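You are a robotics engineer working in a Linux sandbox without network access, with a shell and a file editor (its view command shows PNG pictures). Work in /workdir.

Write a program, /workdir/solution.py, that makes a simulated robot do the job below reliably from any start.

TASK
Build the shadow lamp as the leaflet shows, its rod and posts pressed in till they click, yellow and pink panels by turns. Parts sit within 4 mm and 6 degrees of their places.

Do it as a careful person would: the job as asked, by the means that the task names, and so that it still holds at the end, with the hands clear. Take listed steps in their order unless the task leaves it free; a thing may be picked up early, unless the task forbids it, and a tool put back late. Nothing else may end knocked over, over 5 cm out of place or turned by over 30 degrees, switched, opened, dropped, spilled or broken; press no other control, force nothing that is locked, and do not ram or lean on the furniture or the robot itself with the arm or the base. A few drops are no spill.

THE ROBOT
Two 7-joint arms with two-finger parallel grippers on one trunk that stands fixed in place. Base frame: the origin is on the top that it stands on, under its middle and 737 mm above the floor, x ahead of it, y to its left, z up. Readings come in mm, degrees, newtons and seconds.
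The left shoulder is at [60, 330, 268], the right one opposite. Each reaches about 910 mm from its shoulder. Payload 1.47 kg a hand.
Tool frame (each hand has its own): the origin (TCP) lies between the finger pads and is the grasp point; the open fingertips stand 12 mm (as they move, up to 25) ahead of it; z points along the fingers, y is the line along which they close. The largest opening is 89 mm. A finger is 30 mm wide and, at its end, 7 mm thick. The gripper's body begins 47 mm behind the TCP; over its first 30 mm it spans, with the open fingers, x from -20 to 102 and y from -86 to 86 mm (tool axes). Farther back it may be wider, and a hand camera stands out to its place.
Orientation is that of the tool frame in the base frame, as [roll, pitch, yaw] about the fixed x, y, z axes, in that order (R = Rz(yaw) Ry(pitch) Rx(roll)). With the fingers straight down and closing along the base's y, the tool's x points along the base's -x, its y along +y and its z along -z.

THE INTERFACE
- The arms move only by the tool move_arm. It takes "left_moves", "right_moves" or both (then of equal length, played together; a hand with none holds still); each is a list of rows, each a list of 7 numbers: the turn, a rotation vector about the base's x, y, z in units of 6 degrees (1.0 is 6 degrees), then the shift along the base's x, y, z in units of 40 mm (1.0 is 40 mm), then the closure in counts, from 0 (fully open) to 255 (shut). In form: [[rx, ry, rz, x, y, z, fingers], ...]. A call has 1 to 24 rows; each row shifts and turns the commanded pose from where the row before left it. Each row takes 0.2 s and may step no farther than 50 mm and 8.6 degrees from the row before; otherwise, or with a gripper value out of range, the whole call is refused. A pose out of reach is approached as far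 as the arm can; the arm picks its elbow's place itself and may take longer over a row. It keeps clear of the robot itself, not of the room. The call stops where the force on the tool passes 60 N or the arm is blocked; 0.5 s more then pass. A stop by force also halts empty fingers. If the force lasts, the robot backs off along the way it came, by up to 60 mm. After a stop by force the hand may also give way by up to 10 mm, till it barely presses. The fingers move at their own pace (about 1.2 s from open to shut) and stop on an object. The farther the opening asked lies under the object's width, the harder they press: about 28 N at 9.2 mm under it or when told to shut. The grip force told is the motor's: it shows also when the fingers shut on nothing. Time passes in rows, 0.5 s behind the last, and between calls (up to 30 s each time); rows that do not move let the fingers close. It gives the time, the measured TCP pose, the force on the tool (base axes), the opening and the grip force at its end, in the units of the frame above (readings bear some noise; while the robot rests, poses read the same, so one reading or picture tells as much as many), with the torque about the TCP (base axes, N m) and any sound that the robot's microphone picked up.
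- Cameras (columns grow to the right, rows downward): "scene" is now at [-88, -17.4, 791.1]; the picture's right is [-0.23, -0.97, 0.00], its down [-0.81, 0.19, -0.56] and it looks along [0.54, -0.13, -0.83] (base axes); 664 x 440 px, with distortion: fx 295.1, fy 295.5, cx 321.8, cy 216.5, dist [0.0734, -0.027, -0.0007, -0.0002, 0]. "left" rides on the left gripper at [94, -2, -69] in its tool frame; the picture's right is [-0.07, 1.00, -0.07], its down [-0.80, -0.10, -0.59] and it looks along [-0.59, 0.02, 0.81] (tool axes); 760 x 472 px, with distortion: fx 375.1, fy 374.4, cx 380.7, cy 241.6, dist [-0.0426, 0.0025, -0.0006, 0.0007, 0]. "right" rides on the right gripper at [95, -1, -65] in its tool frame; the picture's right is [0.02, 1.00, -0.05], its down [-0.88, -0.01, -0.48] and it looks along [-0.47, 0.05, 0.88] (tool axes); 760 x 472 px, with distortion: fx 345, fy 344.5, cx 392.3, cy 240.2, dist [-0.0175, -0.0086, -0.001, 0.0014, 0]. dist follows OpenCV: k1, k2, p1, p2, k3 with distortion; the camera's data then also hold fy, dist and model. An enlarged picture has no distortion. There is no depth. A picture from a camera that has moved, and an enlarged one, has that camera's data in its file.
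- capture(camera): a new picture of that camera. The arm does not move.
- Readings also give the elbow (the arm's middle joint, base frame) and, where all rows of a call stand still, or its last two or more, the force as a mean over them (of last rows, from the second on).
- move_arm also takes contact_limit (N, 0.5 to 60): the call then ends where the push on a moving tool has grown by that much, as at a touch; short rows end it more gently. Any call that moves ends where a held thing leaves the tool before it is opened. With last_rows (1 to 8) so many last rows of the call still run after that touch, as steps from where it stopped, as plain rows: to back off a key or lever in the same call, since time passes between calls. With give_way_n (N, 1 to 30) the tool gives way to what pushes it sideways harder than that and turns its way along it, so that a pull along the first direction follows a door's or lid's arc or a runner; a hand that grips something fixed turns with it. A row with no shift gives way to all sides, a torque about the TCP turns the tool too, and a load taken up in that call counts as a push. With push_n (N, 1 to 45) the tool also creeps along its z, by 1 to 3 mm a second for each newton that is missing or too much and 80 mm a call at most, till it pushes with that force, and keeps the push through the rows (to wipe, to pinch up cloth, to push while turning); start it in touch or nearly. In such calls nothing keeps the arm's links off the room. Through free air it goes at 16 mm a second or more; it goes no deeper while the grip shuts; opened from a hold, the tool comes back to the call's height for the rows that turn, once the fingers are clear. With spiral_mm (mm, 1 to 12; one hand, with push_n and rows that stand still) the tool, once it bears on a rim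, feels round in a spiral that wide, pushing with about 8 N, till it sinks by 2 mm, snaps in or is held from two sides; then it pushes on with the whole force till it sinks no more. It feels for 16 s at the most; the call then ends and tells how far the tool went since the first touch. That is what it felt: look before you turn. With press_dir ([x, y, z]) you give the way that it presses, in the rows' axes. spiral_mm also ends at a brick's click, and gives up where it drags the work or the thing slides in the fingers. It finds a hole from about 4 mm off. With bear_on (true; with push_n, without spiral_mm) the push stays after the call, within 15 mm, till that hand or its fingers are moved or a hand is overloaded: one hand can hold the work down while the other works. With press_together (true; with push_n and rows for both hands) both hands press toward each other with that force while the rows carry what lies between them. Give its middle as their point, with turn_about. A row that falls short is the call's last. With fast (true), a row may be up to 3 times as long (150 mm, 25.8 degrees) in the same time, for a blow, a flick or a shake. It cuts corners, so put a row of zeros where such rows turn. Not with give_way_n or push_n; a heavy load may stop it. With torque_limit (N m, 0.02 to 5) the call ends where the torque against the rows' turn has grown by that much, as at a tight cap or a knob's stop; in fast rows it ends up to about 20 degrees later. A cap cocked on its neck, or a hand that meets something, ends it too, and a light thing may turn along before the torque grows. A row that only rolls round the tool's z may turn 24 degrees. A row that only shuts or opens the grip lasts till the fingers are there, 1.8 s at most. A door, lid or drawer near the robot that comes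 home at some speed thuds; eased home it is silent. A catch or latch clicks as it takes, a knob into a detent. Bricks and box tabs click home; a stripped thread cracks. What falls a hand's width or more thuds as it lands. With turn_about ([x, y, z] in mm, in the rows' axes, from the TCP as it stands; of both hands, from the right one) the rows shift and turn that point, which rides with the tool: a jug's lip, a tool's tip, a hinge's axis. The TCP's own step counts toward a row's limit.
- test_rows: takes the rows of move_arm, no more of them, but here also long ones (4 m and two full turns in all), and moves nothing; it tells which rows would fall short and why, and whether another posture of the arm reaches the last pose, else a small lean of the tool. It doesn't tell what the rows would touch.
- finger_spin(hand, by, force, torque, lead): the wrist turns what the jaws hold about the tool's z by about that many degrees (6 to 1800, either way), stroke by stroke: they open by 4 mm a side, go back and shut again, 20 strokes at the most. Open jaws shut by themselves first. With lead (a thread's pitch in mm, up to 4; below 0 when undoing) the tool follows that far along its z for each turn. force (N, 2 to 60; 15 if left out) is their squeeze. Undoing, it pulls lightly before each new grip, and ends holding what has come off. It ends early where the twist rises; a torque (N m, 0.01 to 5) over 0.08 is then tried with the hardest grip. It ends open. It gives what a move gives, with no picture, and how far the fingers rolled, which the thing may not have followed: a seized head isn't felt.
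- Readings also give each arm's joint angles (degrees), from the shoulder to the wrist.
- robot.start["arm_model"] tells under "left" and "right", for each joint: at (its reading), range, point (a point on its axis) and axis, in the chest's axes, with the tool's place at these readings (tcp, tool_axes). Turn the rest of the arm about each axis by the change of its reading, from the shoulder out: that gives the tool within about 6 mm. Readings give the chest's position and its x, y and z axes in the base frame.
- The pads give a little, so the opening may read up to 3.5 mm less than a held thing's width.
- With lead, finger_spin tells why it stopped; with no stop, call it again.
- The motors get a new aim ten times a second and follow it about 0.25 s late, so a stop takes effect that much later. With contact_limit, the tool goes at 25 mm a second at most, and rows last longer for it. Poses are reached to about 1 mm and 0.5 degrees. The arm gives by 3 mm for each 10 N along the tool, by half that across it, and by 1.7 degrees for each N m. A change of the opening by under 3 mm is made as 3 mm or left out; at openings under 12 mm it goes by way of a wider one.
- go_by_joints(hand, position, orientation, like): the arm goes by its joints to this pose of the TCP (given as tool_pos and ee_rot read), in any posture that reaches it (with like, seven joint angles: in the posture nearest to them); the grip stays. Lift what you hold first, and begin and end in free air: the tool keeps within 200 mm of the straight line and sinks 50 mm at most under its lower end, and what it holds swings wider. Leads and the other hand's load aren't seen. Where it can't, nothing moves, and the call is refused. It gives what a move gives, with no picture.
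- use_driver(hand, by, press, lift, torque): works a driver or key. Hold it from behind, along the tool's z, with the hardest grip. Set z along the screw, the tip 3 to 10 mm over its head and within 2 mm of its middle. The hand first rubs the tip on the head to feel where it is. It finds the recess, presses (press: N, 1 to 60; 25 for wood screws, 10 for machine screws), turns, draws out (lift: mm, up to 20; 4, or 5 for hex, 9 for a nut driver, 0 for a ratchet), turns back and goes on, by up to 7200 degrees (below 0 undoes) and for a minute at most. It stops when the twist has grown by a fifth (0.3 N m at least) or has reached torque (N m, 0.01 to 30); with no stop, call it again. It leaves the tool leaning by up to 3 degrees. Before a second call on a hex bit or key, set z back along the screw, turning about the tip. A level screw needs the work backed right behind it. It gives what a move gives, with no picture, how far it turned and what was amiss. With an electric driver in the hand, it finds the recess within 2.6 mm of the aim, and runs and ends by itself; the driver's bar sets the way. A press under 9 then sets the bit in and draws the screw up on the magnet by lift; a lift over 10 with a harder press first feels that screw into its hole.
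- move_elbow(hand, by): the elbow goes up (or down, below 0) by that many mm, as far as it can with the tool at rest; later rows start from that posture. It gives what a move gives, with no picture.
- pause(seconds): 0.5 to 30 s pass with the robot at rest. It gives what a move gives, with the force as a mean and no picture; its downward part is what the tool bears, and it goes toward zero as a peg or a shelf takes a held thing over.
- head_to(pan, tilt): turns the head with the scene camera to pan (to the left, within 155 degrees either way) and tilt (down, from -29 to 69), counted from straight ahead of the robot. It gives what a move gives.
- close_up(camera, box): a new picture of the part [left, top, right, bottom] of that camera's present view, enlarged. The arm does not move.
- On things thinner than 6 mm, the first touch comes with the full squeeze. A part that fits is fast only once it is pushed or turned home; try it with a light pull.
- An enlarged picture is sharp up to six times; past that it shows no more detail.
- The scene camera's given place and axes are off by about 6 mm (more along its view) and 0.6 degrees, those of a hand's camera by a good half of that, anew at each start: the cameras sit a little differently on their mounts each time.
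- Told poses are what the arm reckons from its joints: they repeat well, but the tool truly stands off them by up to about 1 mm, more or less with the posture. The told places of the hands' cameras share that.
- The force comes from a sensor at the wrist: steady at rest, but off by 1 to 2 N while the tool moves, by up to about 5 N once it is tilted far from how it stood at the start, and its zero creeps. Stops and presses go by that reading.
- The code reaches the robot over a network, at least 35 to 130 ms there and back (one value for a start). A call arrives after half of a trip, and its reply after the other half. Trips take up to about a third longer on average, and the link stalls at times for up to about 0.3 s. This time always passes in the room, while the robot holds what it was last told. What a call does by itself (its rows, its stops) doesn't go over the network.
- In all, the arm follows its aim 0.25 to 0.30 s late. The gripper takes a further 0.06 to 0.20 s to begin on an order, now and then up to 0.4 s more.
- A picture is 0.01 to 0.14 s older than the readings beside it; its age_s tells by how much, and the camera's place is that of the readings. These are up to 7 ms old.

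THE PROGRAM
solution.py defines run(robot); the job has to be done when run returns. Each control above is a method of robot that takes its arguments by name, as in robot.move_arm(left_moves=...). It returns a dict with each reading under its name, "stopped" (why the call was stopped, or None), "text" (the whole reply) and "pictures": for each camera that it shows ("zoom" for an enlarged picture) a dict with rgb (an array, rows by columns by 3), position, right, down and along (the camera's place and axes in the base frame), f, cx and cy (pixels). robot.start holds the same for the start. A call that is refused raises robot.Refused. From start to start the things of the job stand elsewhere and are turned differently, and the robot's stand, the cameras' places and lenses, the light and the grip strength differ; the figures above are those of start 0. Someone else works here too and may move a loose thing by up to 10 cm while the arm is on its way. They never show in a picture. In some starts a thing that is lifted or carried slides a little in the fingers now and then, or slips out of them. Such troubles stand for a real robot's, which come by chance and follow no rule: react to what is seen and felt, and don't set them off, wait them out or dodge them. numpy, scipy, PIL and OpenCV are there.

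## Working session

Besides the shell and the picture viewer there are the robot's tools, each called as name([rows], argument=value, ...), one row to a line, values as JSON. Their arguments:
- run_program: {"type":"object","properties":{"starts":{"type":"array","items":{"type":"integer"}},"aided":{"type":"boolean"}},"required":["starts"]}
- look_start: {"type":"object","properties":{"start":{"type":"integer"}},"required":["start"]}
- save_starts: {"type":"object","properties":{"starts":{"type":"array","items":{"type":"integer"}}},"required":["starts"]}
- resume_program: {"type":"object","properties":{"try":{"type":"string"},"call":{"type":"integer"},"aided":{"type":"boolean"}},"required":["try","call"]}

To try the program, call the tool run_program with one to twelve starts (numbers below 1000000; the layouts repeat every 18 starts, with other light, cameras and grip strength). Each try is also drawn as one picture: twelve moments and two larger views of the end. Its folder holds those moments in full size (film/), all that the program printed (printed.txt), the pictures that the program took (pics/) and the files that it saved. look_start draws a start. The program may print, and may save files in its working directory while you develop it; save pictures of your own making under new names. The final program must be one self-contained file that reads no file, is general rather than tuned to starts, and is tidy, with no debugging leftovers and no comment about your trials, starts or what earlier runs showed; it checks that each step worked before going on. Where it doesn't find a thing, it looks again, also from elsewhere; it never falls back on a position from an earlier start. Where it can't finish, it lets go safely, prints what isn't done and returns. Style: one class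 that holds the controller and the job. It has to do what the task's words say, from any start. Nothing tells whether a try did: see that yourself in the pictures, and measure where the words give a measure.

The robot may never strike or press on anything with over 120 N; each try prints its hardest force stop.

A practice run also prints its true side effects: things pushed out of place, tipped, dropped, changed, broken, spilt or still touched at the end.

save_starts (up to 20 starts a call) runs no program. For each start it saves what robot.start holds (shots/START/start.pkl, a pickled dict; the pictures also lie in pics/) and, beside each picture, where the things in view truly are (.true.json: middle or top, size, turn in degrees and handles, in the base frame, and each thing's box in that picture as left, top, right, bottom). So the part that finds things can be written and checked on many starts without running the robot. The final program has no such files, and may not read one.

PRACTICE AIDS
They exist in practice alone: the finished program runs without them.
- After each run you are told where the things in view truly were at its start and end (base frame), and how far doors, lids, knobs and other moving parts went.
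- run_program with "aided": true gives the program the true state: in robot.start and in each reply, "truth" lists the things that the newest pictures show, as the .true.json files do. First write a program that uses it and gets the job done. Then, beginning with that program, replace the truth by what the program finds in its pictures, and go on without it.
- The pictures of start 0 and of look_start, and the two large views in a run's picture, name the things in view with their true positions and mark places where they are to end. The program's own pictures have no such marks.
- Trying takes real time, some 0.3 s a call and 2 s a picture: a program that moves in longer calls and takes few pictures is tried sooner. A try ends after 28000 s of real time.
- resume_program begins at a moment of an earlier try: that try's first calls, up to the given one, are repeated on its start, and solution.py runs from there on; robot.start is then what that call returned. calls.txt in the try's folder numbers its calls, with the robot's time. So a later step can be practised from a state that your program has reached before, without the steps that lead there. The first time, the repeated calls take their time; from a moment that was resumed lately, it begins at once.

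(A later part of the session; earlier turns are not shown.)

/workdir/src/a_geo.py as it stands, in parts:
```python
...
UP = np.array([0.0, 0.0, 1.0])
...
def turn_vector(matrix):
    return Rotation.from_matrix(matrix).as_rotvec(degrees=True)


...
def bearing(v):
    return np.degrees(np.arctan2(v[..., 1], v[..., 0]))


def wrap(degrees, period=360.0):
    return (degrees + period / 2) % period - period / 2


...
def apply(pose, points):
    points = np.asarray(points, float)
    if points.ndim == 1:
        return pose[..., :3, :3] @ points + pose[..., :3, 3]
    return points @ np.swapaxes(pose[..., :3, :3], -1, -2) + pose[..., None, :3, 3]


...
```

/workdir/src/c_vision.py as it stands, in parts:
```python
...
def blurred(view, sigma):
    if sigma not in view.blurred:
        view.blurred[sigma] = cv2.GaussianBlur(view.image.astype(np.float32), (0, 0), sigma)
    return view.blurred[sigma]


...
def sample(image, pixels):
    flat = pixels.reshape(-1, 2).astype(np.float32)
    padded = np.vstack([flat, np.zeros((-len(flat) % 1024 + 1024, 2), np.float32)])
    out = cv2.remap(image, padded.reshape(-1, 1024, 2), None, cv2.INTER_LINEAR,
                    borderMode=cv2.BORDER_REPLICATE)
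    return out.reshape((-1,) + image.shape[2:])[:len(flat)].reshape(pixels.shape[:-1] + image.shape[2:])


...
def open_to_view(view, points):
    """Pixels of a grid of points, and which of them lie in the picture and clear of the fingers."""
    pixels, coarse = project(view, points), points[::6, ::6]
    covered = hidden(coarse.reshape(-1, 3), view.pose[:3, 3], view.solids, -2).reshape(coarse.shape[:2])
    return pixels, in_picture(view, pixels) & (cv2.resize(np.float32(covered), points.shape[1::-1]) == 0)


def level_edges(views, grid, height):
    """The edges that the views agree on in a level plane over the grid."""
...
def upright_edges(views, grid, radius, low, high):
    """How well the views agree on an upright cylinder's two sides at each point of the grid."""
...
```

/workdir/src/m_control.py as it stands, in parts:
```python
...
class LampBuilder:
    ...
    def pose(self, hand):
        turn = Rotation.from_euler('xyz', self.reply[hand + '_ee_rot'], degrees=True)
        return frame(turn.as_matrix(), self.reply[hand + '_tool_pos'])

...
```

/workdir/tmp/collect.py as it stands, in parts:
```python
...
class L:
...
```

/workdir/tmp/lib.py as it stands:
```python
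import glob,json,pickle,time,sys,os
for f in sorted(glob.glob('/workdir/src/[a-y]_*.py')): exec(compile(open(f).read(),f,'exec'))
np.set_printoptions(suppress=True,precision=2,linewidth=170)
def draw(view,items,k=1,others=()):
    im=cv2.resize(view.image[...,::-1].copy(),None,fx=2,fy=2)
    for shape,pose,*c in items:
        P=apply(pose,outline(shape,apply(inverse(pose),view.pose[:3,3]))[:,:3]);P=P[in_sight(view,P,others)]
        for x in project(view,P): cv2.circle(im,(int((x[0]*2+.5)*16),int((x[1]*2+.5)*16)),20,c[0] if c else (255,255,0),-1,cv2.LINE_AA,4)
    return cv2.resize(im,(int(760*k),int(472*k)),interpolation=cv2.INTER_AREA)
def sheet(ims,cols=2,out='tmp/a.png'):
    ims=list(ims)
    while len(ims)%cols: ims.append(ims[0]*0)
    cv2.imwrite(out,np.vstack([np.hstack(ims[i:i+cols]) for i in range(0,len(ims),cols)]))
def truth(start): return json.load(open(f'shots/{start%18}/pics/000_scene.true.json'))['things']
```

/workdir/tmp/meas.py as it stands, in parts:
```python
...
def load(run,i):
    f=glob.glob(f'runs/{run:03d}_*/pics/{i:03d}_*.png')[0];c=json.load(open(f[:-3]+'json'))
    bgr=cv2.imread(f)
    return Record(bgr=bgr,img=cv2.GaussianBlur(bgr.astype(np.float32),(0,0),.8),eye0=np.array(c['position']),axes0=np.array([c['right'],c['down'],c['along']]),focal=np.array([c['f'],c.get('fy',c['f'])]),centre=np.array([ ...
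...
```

run_program(starts=[0,1])

```text
start 0: the program ran to its end; ended at 112 s after 78 calls; force stops 0; side effects: none; picture: runs/010_start0/film.png
truly, at the start (base frame, mm): white light ring middle [448.0, -225.0, 14.0], turned 96.0 degrees; shadow drum middle [547.0, -206.0, 46.0], turned 70.0 degrees; yellow lamp panel middle [672.0, -26.0, 71.0], turned -172.0 degrees; pink lamp panel middle [673.0, 36.0, 71.0], turned 180.0 degrees; yellow lamp panel middle [786.0, -111.0, 71.0], turned -165.0 degrees; pink lamp panel middle [763.0, 39.0, 71.0], turned -175.0 degrees; yellow lamp panel middle [688.0, -115.0, 71.0], turned 1.0 degrees; pink lamp panel middle [776.0, -32.0, 71.0], turned 7.0 degrees; lamp roof middle [238.0, -66.0, 31.0], turned 112.0 degrees; brass pivot rod middle [373.0, -126.0, 63.0], turned 97.0 degrees; bamboo post middle [193.0, -246.0, 81.0], turned 77.0 degrees; bamboo post middle [270.0, -229.0, 81.0], turned 36.0 degrees; bamboo post middle [317.0, -240.0, 81.0], turned 126.0 degrees; bamboo post middle [183.0, -186.0, 81.0], turned 152.0 degrees; bamboo post middle [284.0, -177.0, 81.0], turned 93.0 degrees; bamboo post middle [314.0, -179.0, 81.0], turned -37.0 degrees
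truly, at the end (base frame, mm): white light ring middle [448.0, -225.0, 14.0], turned 96.0 degrees; shadow drum middle [547.0, -206.0, 46.0], turned 70.0 degrees; yellow lamp panel middle [672.0, -26.0, 71.0], turned -172.0 degrees; pink lamp panel middle [673.0, 36.0, 71.0], turned 180.0 degrees; yellow lamp panel middle [786.0, -111.0, 71.0], turned -165.0 degrees; pink lamp panel middle [763.0, 39.0, 71.0], turned -175.0 degrees; yellow lamp panel middle [688.0, -115.0, 71.0], turned 1.0 degrees; pink lamp panel middle [776.0, -32.0, 71.0], turned 7.0 degrees; lamp roof middle [238.0, -66.0, 31.0], turned 112.0 degrees; brass pivot rod middle [373.0, -126.0, 63.0], turned 97.0 degrees; bamboo post middle [193.0, -246.0, 81.0], turned 77.0 degrees; bamboo post middle [270.0, -229.0, 81.0], turned 36.0 degrees; bamboo post middle [317.0, -240.0, 81.0], turned 126.0 degrees; bamboo post middle [183.0, -186.0, 81.0], turned 152.0 degrees; bamboo post middle [284.0, -177.0, 81.0], turned 93.0 degrees; bamboo post middle [314.0, -179.0, 81.0], turned -37.0 degrees
real 111 112.0 (473, 760, 3)

start 1: the program ran to its end; ended at 106 s after 68 calls; force stops 0; side effects: none; picture: runs/010_start1/film.png
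truly, at the start (base frame, mm): white light ring middle [470.0, -126.0, 17.0], turned -130.0 degrees; shadow drum middle [572.0, -11.0, 49.0], turned 70.0 degrees; yellow lamp panel middle [524.0, 185.0, 74.0], turned -126.0 degrees; pink lamp panel middle [453.0, 238.0, 74.0], turned -129.0 degrees; yellow lamp panel middle [514.0, 317.0, 74.0], turned -120.0 degrees; pink lamp panel middle [673.0, 207.0, 74.0], turned -126.0 degrees; yellow lamp panel middle [601.0, 226.0, 74.0], turned -133.0 degrees; pink lamp panel middle [621.0, 95.0, 74.0], turned -133.0 degrees; lamp roof middle [193.0, -205.0, 34.0], turned 138.0 degrees; brass pivot rod middle [357.0, -113.0, 66.0], turned -7.0 degrees; bamboo post middle [323.0, -310.0, 85.0], turned 87.0 degrees; bamboo post middle [352.0, -250.0, 85.0], turned 24.0 degrees; bamboo post middle [393.0, -212.0, 85.0], turned -120.0 degrees; bamboo post middle [292.0, -237.0, 85.0], turned -20.0 degrees; bamboo post middle [329.0, -216.0, 85.0], turned 176.0 degrees; bamboo post middle [347.0, -153.0, 85.0], turned 92.0 degrees
truly, at the end (base frame, mm): white light ring middle [470.0, -126.0, 17.0], turned -130.0 degrees; shadow drum middle [572.0, -11.0, 49.0], turned 70.0 degrees; yellow lamp panel middle [524.0, 185.0, 74.0], turned -126.0 degrees; pink lamp panel middle [453.0, 238.0, 74.0], turned -129.0 degrees; yellow lamp panel middle [514.0, 317.0, 74.0], turned -120.0 degrees; pink lamp panel middle [673.0, 207.0, 74.0], turned -126.0 degrees; yellow lamp panel middle [601.0, 226.0, 74.0], turned -133.0 degrees; pink lamp panel middle [621.0, 95.0, 74.0], turned -133.0 degrees; lamp roof middle [193.0, -205.0, 34.0], turned 138.0 degrees; brass pivot rod middle [357.0, -113.0, 66.0], turned -7.0 degrees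; bamboo post middle [323.0, -310.0, 85.0], turned 87.0 degrees; bamboo post middle [352.0, -250.0, 85.0], turned 24.0 degrees; bamboo post middle [393.0, -212.0, 85.0], turned -120.0 degrees; bamboo post middle [292.0, -237.0, 85.0], turned -20.0 degrees; bamboo post middle [329.0, -216.0, 85.0], turned 176.0 degrees; bamboo post middle [347.0, -153.0, 85.0], turned 92.0 degrees
real 110 105.8 (473, 760, 3)
```

```bash
cd /workdir && cat > tmp/cal.py <<'EOF'
exec(open('tmp/lib.py').read())
NOM=dict(post=157.5,rod=120.1,panel=136.5,drum=85.4,roof=55.8)
def true_size(st):
    T=truth(st);a=[(t['size'][2],NOM[k]) for k in NOM for t in T if k in t['name']]+[(t['size'][0],169.9) for t in T if 'roof' in t['name']]+[(t['size'][1],147.1) for t in T if 'roof' in t['name']]
    a=np.unique(np.array(a),axis=0);return (a[:,0]*a[:,1]).sum()/(a[:,1]**2).sum()
for f in sorted(glob.glob('runs/*/log.pkl')):
    if int(f[5:8])<int(sys.argv[1]): continue
    st=int(f.split('start')[1].split('/')[0]);L=pickle.load(open(f,'rb'))
    for h,(b,c) in L['info'].items(): print(st,h[0],b.pose[:3,3],'yaw',round(wrap(bearing(b.pose[:3,0]),60),2),'ds%',round(100*(b.size/true_size(st)-1),2),'sup',round(b.support,2),'rot',turn_vector(b.seat[:3,:3]),'tot',turn_vector(c[:3,:3]),c[:3,3])
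    if len(sys.argv)>2:
        for l in L['log']: print(l)
EOF
python tmp/cal.py 10 v | cut -c1-170 | head -64
```

```text
0 l [493.26 -54.84   3.4 ] yaw 6.61 ds% -0.16 sup 0.76 rot [0.23 0.08 0.01] tot [0.53 0.32 0.12] [ 0.18 -1.9   2.75]
0 r [493.31 -55.31   4.02] yaw 6.59 ds% -0.24 sup 0.77 rot [-0.24 -0.1   0.07] tot [-0.12 -0.12  0.33] [-0.91  6.1   4.1 ]
('swing', 'right', [-24.0, -38.0, -0.0, 122.0, -0.0, 96.0, 0.0], None)
('swing', 'left', [-24.0, -38.0, -1.0, 121.0, -0.0, 96.0, 0.0], None)
('swing', 'left', [50.0, 32.0, 1.0, 53.0, -6.0, 97.0, -70.0], None)
('travel', 'left', [50.0, 30.0, 2.0, 59.0, -5.0, 93.0, -69.0], None)
('swing', 'left', [34.0, 28.0, -1.0, 59.0, 5.0, 94.0, 79.0], None)
('travel', 'left', [32.0, 26.0, 2.0, 64.0, 4.0, 90.0, 79.0], None)
('swing', 'left', [60.0, -9.0, -6.0, 111.0, -11.0, 67.0, -139.0], None)
('travel', 'left', [59.0, -9.0, -6.0, 116.0, -12.0, 62.0, -137.0], None)
('swing', 'left', [43.0, 21.0, -1.0, 70.0, 0.0, 83.0, -2.0], None)
('travel', 'left', [43.0, 21.0, -0.0, 73.0, 0.0, 81.0, -3.0], None)
('swing', 'left', [-24.0, -38.0, -0.0, 121.0, -0.0, 96.0, 0.0], None)
('travel', 'right', [10.0, 29.0, 33.0, 62.0, -15.0, 98.0, 10.0], None)
('swing', 'right', [33.0, -1.0, 7.0, 98.0, -5.0, 81.0, -109.0], None)
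('travel', 'right', [33.0, -1.0, 7.0, 100.0, -5.0, 79.0, -108.0], None)
('swing', 'right', [20.0, -2.0, 3.0, 100.0, 5.0, 80.0, 112.0], None)
('travel', 'right', [20.0, -3.0, 3.0, 102.0, 5.0, 78.0, 112.0], None)
('swing', 'right', [15.0, 34.0, 3.0, 48.0, 10.0, 107.0, 49.0], None)
('travel', 'right', [15.0, 31.0, 3.0, 58.0, 10.0, 101.0, 48.0], None)
('swing', 'right', [17.0, -17.0, 2.0, 134.0, 24.0, 20.0, -30.0], None)
('travel', 'right', [18.0, -16.0, 2.0, 136.0, 26.0, 16.0, -31.0], None)
('swing', 'right', [76.0, 22.0, -31.0, 84.0, -35.0, 70.0, 88.0], None)
('travel', 'right', [76.0, 22.0, -31.0, 88.0, -36.0, 67.0, 90.0], None)
('swing', 'right', [-24.0, 21.0, 23.0, 84.0, 38.0, 71.0, -89.0], None)
('travel', 'right', [-24.0, 20.0, 23.0, 87.0, 39.0, 68.0, -91.0], None)
('swing', 'right', [15.0, 10.0, 11.0, 89.0, -8.0, 56.0, 14.0], None)
('travel', 'right', [15.0, 10.0, 11.0, 89.0, -8.0, 56.0, 14.0], None)
('swing', 'right', [-24.0, -38.0, -0.0, 122.0, -0.0, 96.0, 0.0], None)
('travel', 'left', [28.0, 30.0, 59.0, 63.0, -25.0, 104.0, 19.0], None)
('swing', 'left', [51.0, -8.0, 4.0, 101.0, 5.0, 85.0, 114.0], None)
('travel', 'left', [51.0, -8.0, 4.0, 101.0, 5.0, 85.0, 114.0], None)
('swing', 'left', [63.0, -1.0, 12.0, 94.0, -5.0, 88.0, -90.0], None)
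('travel', 'left', [63.0, -2.0, 12.0, 94.0, -5.0, 87.0, -90.0], None)
('swing', 'left', [43.0, 24.0, 7.0, 62.0, 9.0, 103.0, 51.0], None)
('travel', 'left', [43.0, 24.0, 7.0, 61.0, 9.0, 104.0, 51.0], None)
1 r [411.92  28.14   5.71] yaw -8.93 ds% -0.09 sup 0.78 rot [-0.06 -0.13 -0.03] tot [-0.07 -0.42  0.08] [ 0.81  0.94 -4.78]
1 l [411.78  28.09   6.54] yaw -8.82 ds% -0.31 sup 0.8 rot [ 0.13 -0.15 -0.07] tot [ 0.19 -0.09 -0.08] [-1.04 -2.42  3.8 ]
('swing', 'right', [-25.0, -38.0, -0.0, 121.0, -0.0, 96.0, 0.0], None)
('swing', 'left', [-24.0, -38.0, -1.0, 121.0, -0.0, 96.0, 0.0], None)
('travel', 'right', [18.0, 29.0, 42.0, 66.0, -19.0, 97.0, 11.0], None)
('swing', 'right', [48.0, -4.0, 7.0, 102.0, -4.0, 80.0, -110.0], None)
('travel', 'right', [48.0, -4.0, 7.0, 104.0, -4.0, 78.0, -109.0], None)
('swing', 'right', [30.0, -4.0, 6.0, 102.0, 5.0, 80.0, 110.0], None)
('travel', 'right', [30.0, -4.0, 6.0, 104.0, 6.0, 78.0, 109.0], None)
('swing', 'right', [64.0, 34.0, -5.0, 49.0, -8.0, 107.0, -48.0], None)
('travel', 'right', [63.0, 31.0, -5.0, 59.0, -8.0, 101.0, -46.0], None)
('swing', 'right', [-25.0, -38.0, -0.0, 122.0, -0.0, 96.0, 0.0], None)
('travel', 'left', [11.0, 20.0, 40.0, 78.0, -13.0, 92.0, 5.0], None)
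('swing', 'left', [26.0, -10.0, 4.0, 108.0, 5.0, 80.0, 104.0], None)
('travel', 'left', [26.0, -10.0, 4.0, 110.0, 6.0, 78.0, 104.0], None)
('swing', 'left', [58.0, -11.0, -6.0, 109.0, -6.0, 80.0, -111.0], None)
('travel', 'left', [58.0, -12.0, -6.0, 112.0, -6.0, 77.0, -111.0], None)
('swing', 'left', [22.0, 26.0, 5.0, 62.0, 8.0, 104.0, 43.0], None)
('travel', 'left', [22.0, 24.0, 5.0, 70.0, 8.0, 97.0, 42.0], None)
('travel', 'left', [47.0, 24.0, 13.0, 60.0, -1.0, 98.0, 74.0], None)
('swing', 'left', [72.0, 21.0, 4.0, 64.0, -6.0, 96.0, -75.0], None)
('travel', 'left', [72.0, 22.0, 4.0, 62.0, -6.0, 98.0, -75.0], None)
('travel', 'left', [63.0, -56.0, -7.0, 162.0, 13.0, 32.0, -27.0], None)
('swing', 'left', [64.0, 16.0, 1.0, 71.0, -1.0, 88.0, 6.0], None)
('travel', 'left', [64.0, 16.0, 2.0, 71.0, -1.0, 88.0, 5.0], None)
('travel', 'left', [22.0, 28.0, -26.0, 55.0, 16.0, 102.0, 47.0], None)
('swing', 'left', [26.0, 21.0, -3.0, 64.0, -4.0, 98.0, -67.0], None)
('travel', 'left', [26.0, 20.0, -3.0, 65.0, -4.0, 97.0, -66.0], None)
```

run_program(starts=[6,12,13,23])

```text
start 6: the program ran to its end; ended at 105 s after 72 calls; force stops 0; side effects: none; picture: runs/011_start6/film.png
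truly, at the start (base frame, mm): white light ring middle [743.0, 86.0, 16.0], turned 27.0 degrees; shadow drum middle [580.0, 14.0, 52.0], turned 8.0 degrees; yellow lamp panel middle [578.0, 195.0, 78.0], turned 41.0 degrees; pink lamp panel middle [530.0, 257.0, 78.0], turned 45.0 degrees; yellow lamp panel middle [653.0, 108.0, 78.0], turned -127.0 degrees; pink lamp panel middle [601.0, 321.0, 78.0], turned -149.0 degrees; yellow lamp panel middle [664.0, 253.0, 78.0], turned -141.0 degrees; pink lamp panel middle [723.0, 179.0, 78.0], turned -136.0 degrees; lamp roof middle [214.0, -60.0, 38.0], turned 95.0 degrees; brass pivot rod middle [371.0, -79.0, 70.0], turned 177.0 degrees; bamboo post middle [276.0, -239.0, 88.0], turned -154.0 degrees; bamboo post middle [330.0, -177.0, 88.0], turned 152.0 degrees; bamboo post middle [396.0, -135.0, 88.0], turned -132.0 degrees; bamboo post middle [254.0, -178.0, 88.0], turned -136.0 degrees; bamboo post middle [290.0, -141.0, 88.0], turned -126.0 degrees; bamboo post middle [329.0, -113.0, 88.0], turned 30.0 degrees
truly, at the end (base frame, mm): white light ring middle [743.0, 86.0, 16.0], turned 27.0 degrees; shadow drum middle [580.0, 14.0, 52.0], turned 8.0 degrees; yellow lamp panel middle [578.0, 195.0, 78.0], turned 41.0 degrees; pink lamp panel middle [530.0, 257.0, 78.0], turned 45.0 degrees; yellow lamp panel middle [653.0, 108.0, 78.0], turned -127.0 degrees; pink lamp panel middle [601.0, 321.0, 78.0], turned -149.0 degrees; yellow lamp panel middle [664.0, 253.0, 78.0], turned -141.0 degrees; pink lamp panel middle [723.0, 179.0, 78.0], turned -136.0 degrees; lamp roof middle [214.0, -60.0, 38.0], turned 95.0 degrees; brass pivot rod middle [371.0, -79.0, 70.0], turned 177.0 degrees; bamboo post middle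 [276.0, -239.0, 88.0], turned -154.0 degrees; bamboo post middle [330.0, -177.0, 88.0], turned 152.0 degrees; bamboo post middle [396.0, -135.0, 88.0], turned -132.0 degrees; bamboo post middle [254.0, -178.0, 88.0], turned -136.0 degrees; bamboo post middle [290.0, -141.0, 88.0], turned -126.0 degrees; bamboo post middle [329.0, -113.0, 88.0], turned 30.0 degrees
real 114 104.9 (473, 760, 3)

start 12: the program ran to its end; ended at 100 s after 68 calls; force stops 0; side effects: none; picture: runs/011_start12/film.png
truly, at the start (base frame, mm): white light ring middle [531.0, -63.0, 9.0], turned 5.0 degrees; shadow drum middle [558.0, 56.0, 45.0], turned 163.0 degrees; yellow lamp panel middle [656.0, 271.0, 70.0], turned -122.0 degrees; pink lamp panel middle [531.0, 234.0, 70.0], turned -129.0 degrees; yellow lamp panel middle [603.0, 176.0, 70.0], turned -129.0 degrees; pink lamp panel middle [600.0, 303.0, 70.0], turned -130.0 degrees; yellow lamp panel middle [537.0, 357.0, 70.0], turned -139.0 degrees; pink lamp panel middle [459.0, 293.0, 70.0], turned -129.0 degrees; lamp roof middle [221.0, -69.0, 31.0], turned -62.0 degrees; brass pivot rod middle [372.0, -50.0, 62.0], turned 105.0 degrees; bamboo post middle [338.0, -238.0, 80.0], turned -29.0 degrees; bamboo post middle [365.0, -156.0, 80.0], turned 114.0 degrees; bamboo post middle [407.0, -130.0, 80.0], turned 77.0 degrees; bamboo post middle [299.0, -199.0, 80.0], turned 108.0 degrees; bamboo post middle [338.0, -124.0, 80.0], turned -33.0 degrees; bamboo post middle [364.0, -95.0, 80.0], turned 107.0 degrees
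truly, at the end (base frame, mm): white light ring middle [531.0, -63.0, 9.0], turned 5.0 degrees; shadow drum middle [558.0, 56.0, 45.0], turned 163.0 degrees; yellow lamp panel middle [656.0, 271.0, 70.0], turned -122.0 degrees; pink lamp panel middle [531.0, 234.0, 70.0], turned -129.0 degrees; yellow lamp panel middle [603.0, 176.0, 70.0], turned -129.0 degrees; pink lamp panel middle [600.0, 303.0, 70.0], turned -130.0 degrees; yellow lamp panel middle [537.0, 357.0, 70.0], turned -139.0 degrees; pink lamp panel middle [459.0, 293.0, 70.0], turned -129.0 degrees; lamp roof middle [221.0, -69.0, 31.0], turned -62.0 degrees; brass pivot rod middle [372.0, -50.0, 62.0], turned 105.0 degrees; bamboo post middle [338.0, -238.0, 80.0], turned -29.0 degrees; bamboo post middle [365.0, -156.0, 80.0], turned 114.0 degrees; bamboo post middle [407.0, -130.0, 80.0], turned 77.0 degrees; bamboo post middle [299.0, -199.0, 80.0], turned 108.0 degrees; bamboo post middle [338.0, -124.0, 80.0], turned -33.0 degrees; bamboo post middle [364.0, -95.0, 80.0], turned 107.0 degrees
real 152 99.2 (473, 760, 3)

start 13: the program ran to its end; ended at 105 s after 78 calls; force stops 0; side effects: none; picture: runs/011_start13/film.png
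truly, at the start (base frame, mm): white light ring middle [768.0, -309.0, 18.0], turned -73.0 degrees; shadow drum middle [583.0, -268.0, 49.0], turned 62.0 degrees; yellow lamp panel middle [781.0, -265.0, 74.0], turned 175.0 degrees; pink lamp panel middle [718.0, -232.0, 74.0], turned 167.0 degrees; yellow lamp panel middle [708.0, -137.0, 74.0], turned 169.0 degrees; pink lamp panel middle [797.0, -137.0, 74.0], turned 164.0 degrees; yellow lamp panel middle [771.0, -39.0, 74.0], turned -161.0 degrees; pink lamp panel middle [695.0, -39.0, 74.0], turned 177.0 degrees; lamp roof middle [263.0, -103.0, 35.0], turned 47.0 degrees; brass pivot rod middle [391.0, -199.0, 66.0], turned 48.0 degrees; bamboo post middle [229.0, -265.0, 84.0], turned 43.0 degrees; bamboo post middle [286.0, -288.0, 84.0], turned -103.0 degrees; bamboo post middle [348.0, -273.0, 84.0], turned -6.0 degrees; bamboo post middle [215.0, -205.0, 84.0], turned -179.0 degrees; bamboo post middle [246.0, -244.0, 84.0], turned 87.0 degrees; bamboo post middle [344.0, -231.0, 84.0], turned -81.0 degrees
truly, at the end (base frame, mm): shadow drum middle [583.0, -268.0, 49.0], turned 62.0 degrees; yellow lamp panel middle [781.0, -265.0, 74.0], turned 175.0 degrees; pink lamp panel middle [718.0, -232.0, 74.0], turned 167.0 degrees; yellow lamp panel middle [708.0, -137.0, 74.0], turned 169.0 degrees; pink lamp panel middle [797.0, -137.0, 74.0], turned 164.0 degrees; yellow lamp panel middle [771.0, -39.0, 74.0], turned -161.0 degrees; pink lamp panel middle [695.0, -39.0, 74.0], turned 177.0 degrees; lamp roof middle [263.0, -103.0, 35.0], turned 47.0 degrees; brass pivot rod middle [391.0, -199.0, 66.0], turned 48.0 degrees; bamboo post middle [229.0, -265.0, 84.0], turned 43.0 degrees; bamboo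 post middle [286.0, -288.0, 84.0], turned -103.0 degrees; bamboo post middle [348.0, -273.0, 84.0], turned -6.0 degrees; bamboo post middle [215.0, -205.0, 84.0], turned -179.0 degrees; bamboo post middle [246.0, -244.0, 84.0], turned 87.0 degrees; bamboo post middle [344.0, -231.0, 84.0], turned -81.0 degrees; shadow lamp base middle [507.0, -139.0, 20.0], turned 0.0 degrees
real 107 105.0 (473, 760, 3)

start 23: the program ran to its end; ended at 105 s after 74 calls; force stops 0; side effects: none; picture: runs/011_start23/film.png
truly, at the start (base frame, mm): white light ring middle [568.0, 3.0, 18.0], turned 18.0 degrees; shadow drum middle [601.0, 228.0, 50.0], turned 81.0 degrees; yellow lamp panel middle [428.0, 350.0, 76.0], turned -95.0 degrees; pink lamp panel middle [583.0, 331.0, 76.0], turned 74.0 degrees; yellow lamp panel middle [514.0, 338.0, 76.0], turned 73.0 degrees; pink lamp panel middle [496.0, 450.0, 76.0], turned 81.0 degrees; yellow lamp panel middle [410.0, 477.0, 76.0], turned 67.0 degrees; pink lamp panel middle [635.0, 432.0, 76.0], turned -88.0 degrees; lamp roof middle [411.0, -144.0, 36.0], turned 51.0 degrees; brass pivot rod middle [509.0, 43.0, 68.0], turned 20.0 degrees; bamboo post middle [599.0, -144.0, 86.0], turned -26.0 degrees; bamboo post middle [603.0, -79.0, 86.0], turned -94.0 degrees; bamboo post middle [597.0, -58.0, 86.0], turned -135.0 degrees; bamboo post middle [519.0, -132.0, 86.0], turned 114.0 degrees; bamboo post middle [540.0, -105.0, 86.0], turned 108.0 degrees; bamboo post middle [542.0, -30.0, 86.0], turned 92.0 degrees
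truly, at the end (base frame, mm): white light ring middle [568.0, 3.0, 18.0], turned 18.0 degrees; shadow drum middle [601.0, 228.0, 50.0], turned 81.0 degrees; yellow lamp panel middle [428.0, 350.0, 76.0], turned -95.0 degrees; pink lamp panel middle [583.0, 331.0, 76.0], turned 74.0 degrees; yellow lamp panel middle [514.0, 338.0, 76.0], turned 73.0 degrees; pink lamp panel middle [496.0, 450.0, 76.0], turned 81.0 degrees; yellow lamp panel middle [410.0, 477.0, 76.0], turned 67.0 degrees; pink lamp panel middle [635.0, 432.0, 76.0], turned -88.0 degrees; lamp roof middle [411.0, -144.0, 36.0], turned 51.0 degrees; brass pivot rod middle [509.0, 43.0, 68.0], turned 20.0 degrees; bamboo post middle [599.0, -144.0, 86.0], turned -26.0 degrees; bamboo post middle [603.0, -79.0, 86.0], turned -94.0 degrees; bamboo post middle [597.0, -58.0, 86.0], turned -135.0 degrees; bamboo post middle [519.0, -132.0, 86.0], turned 114.0 degrees; bamboo post middle [540.0, -105.0, 86.0], turned 108.0 degrees; bamboo post middle [542.0, -30.0, 86.0], turned 92.0 degrees
real 109 104.8 (473, 760, 3)
```

```bash
cd /workdir && python tmp/cal.py 11 && cat >> tmp/lib.py <<'EOF'
def data(st):
    return pickle.load(open(sorted(glob.glob(f'runs/*_start{st}/log.pkl'))[-1],'rb'))
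EOF
cat > tmp/t5.py <<'EOF'
exec(open('tmp/lib.py').read())
ims=[]
for st in (6,13,23):
    L=data(st);V=L['V'];s=L['size'];c=1.5
    x,y=np.meshgrid(np.arange(-420,420,c),np.arange(-230,230,c));grid=apply(L['board'],np.dstack([x,y,0*x]))
    t0=time.time();a=upright_edges(V,grid,4.8*s,35,140*s);t1=time.time();b=upright_edges(V,grid,0,25,130*s);d=level_edges(V,grid,15.4*s);t2=time.time();print(t1-t0,t2-t1)
    col=[];
    for v in V:
        p,seen=open_to_view(v,grid+UP*15);im=sample(blurred(v,.8),p);im[~seen]=np.nan;col.append(im)
    col=np.nan_to_num(np.nanmedian(col,0))[...,::-1].astype(np.uint8)
    g=lambda m:cv2.cvtColor(np.uint8(np.clip(m,0,1)*255),cv2.COLOR_GRAY2BGR)
    ims+=[g(a),g(b),col]
sheet(ims,3)
EOF
python tmp/t5.py 2>&1 | grep -v Warn
```

```text
12 r [406.64  95.51   3.37] yaw -8.89 ds% -0.43 sup 0.78 rot [-0.24 -0.1  -0.16] tot [-0.21 -0.3   0.27] [ 1.31  1.29 -0.07]
12 l [406.4   96.5    3.97] yaw -8.81 ds% -0.47 sup 0.78 rot [ 0.09 -0.18 -0.08] tot [ 0.22 -0.18 -0.13] [ 0.39 -3.07  2.  ]
13 l [ 508.84 -139.49    6.85] yaw 0.01 ds% 0.06 sup 0.78 rot [ 0.14  0.07 -0.35] tot [ 0.22  0.08 -0.36] [-2.15 -1.2  -5.82]
13 r [ 507.87 -139.09    9.04] yaw -0.34 ds% -0.36 sup 0.81 rot [-0.2   0.15 -0.06] tot [-0.13 -0.05 -0.12] [-2.1   0.9   2.09]
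23 r [472.81 161.12   8.84] yaw 23.29 ds% -0.49 sup 0.8 rot [ 0.2   0.18 -0.01] tot [ 0.31  0.26 -0.23] [ 1.71 -0.36 -2.23]
23 l [472.57 161.51   8.49] yaw 23.43 ds% -0.5 sup 0.8 rot [-0.11  0.21 -0.08] tot [-0.09  0.54 -0.04] [-2.39  3.66 -1.83]
6 r [429.15  76.36   8.75] yaw -18.77 ds% -0.17 sup 0.79 rot [ 0.08  0.04 -0.04] tot [ 0.33 -0.01  0.11] [-0.35 -0.43  3.22]
6 l [429.06  76.79   8.71] yaw -18.76 ds% -0.13 sup 0.74 rot [ 0.62 -0.04  0.08] tot [0.87 0.13 0.43] [-2.48 -3.43 -9.38]
1.7990384101867676 2.09736704826355
1.499263048171997 1.8843269348144531
1.6304399967193604 2.0712738037109375
```

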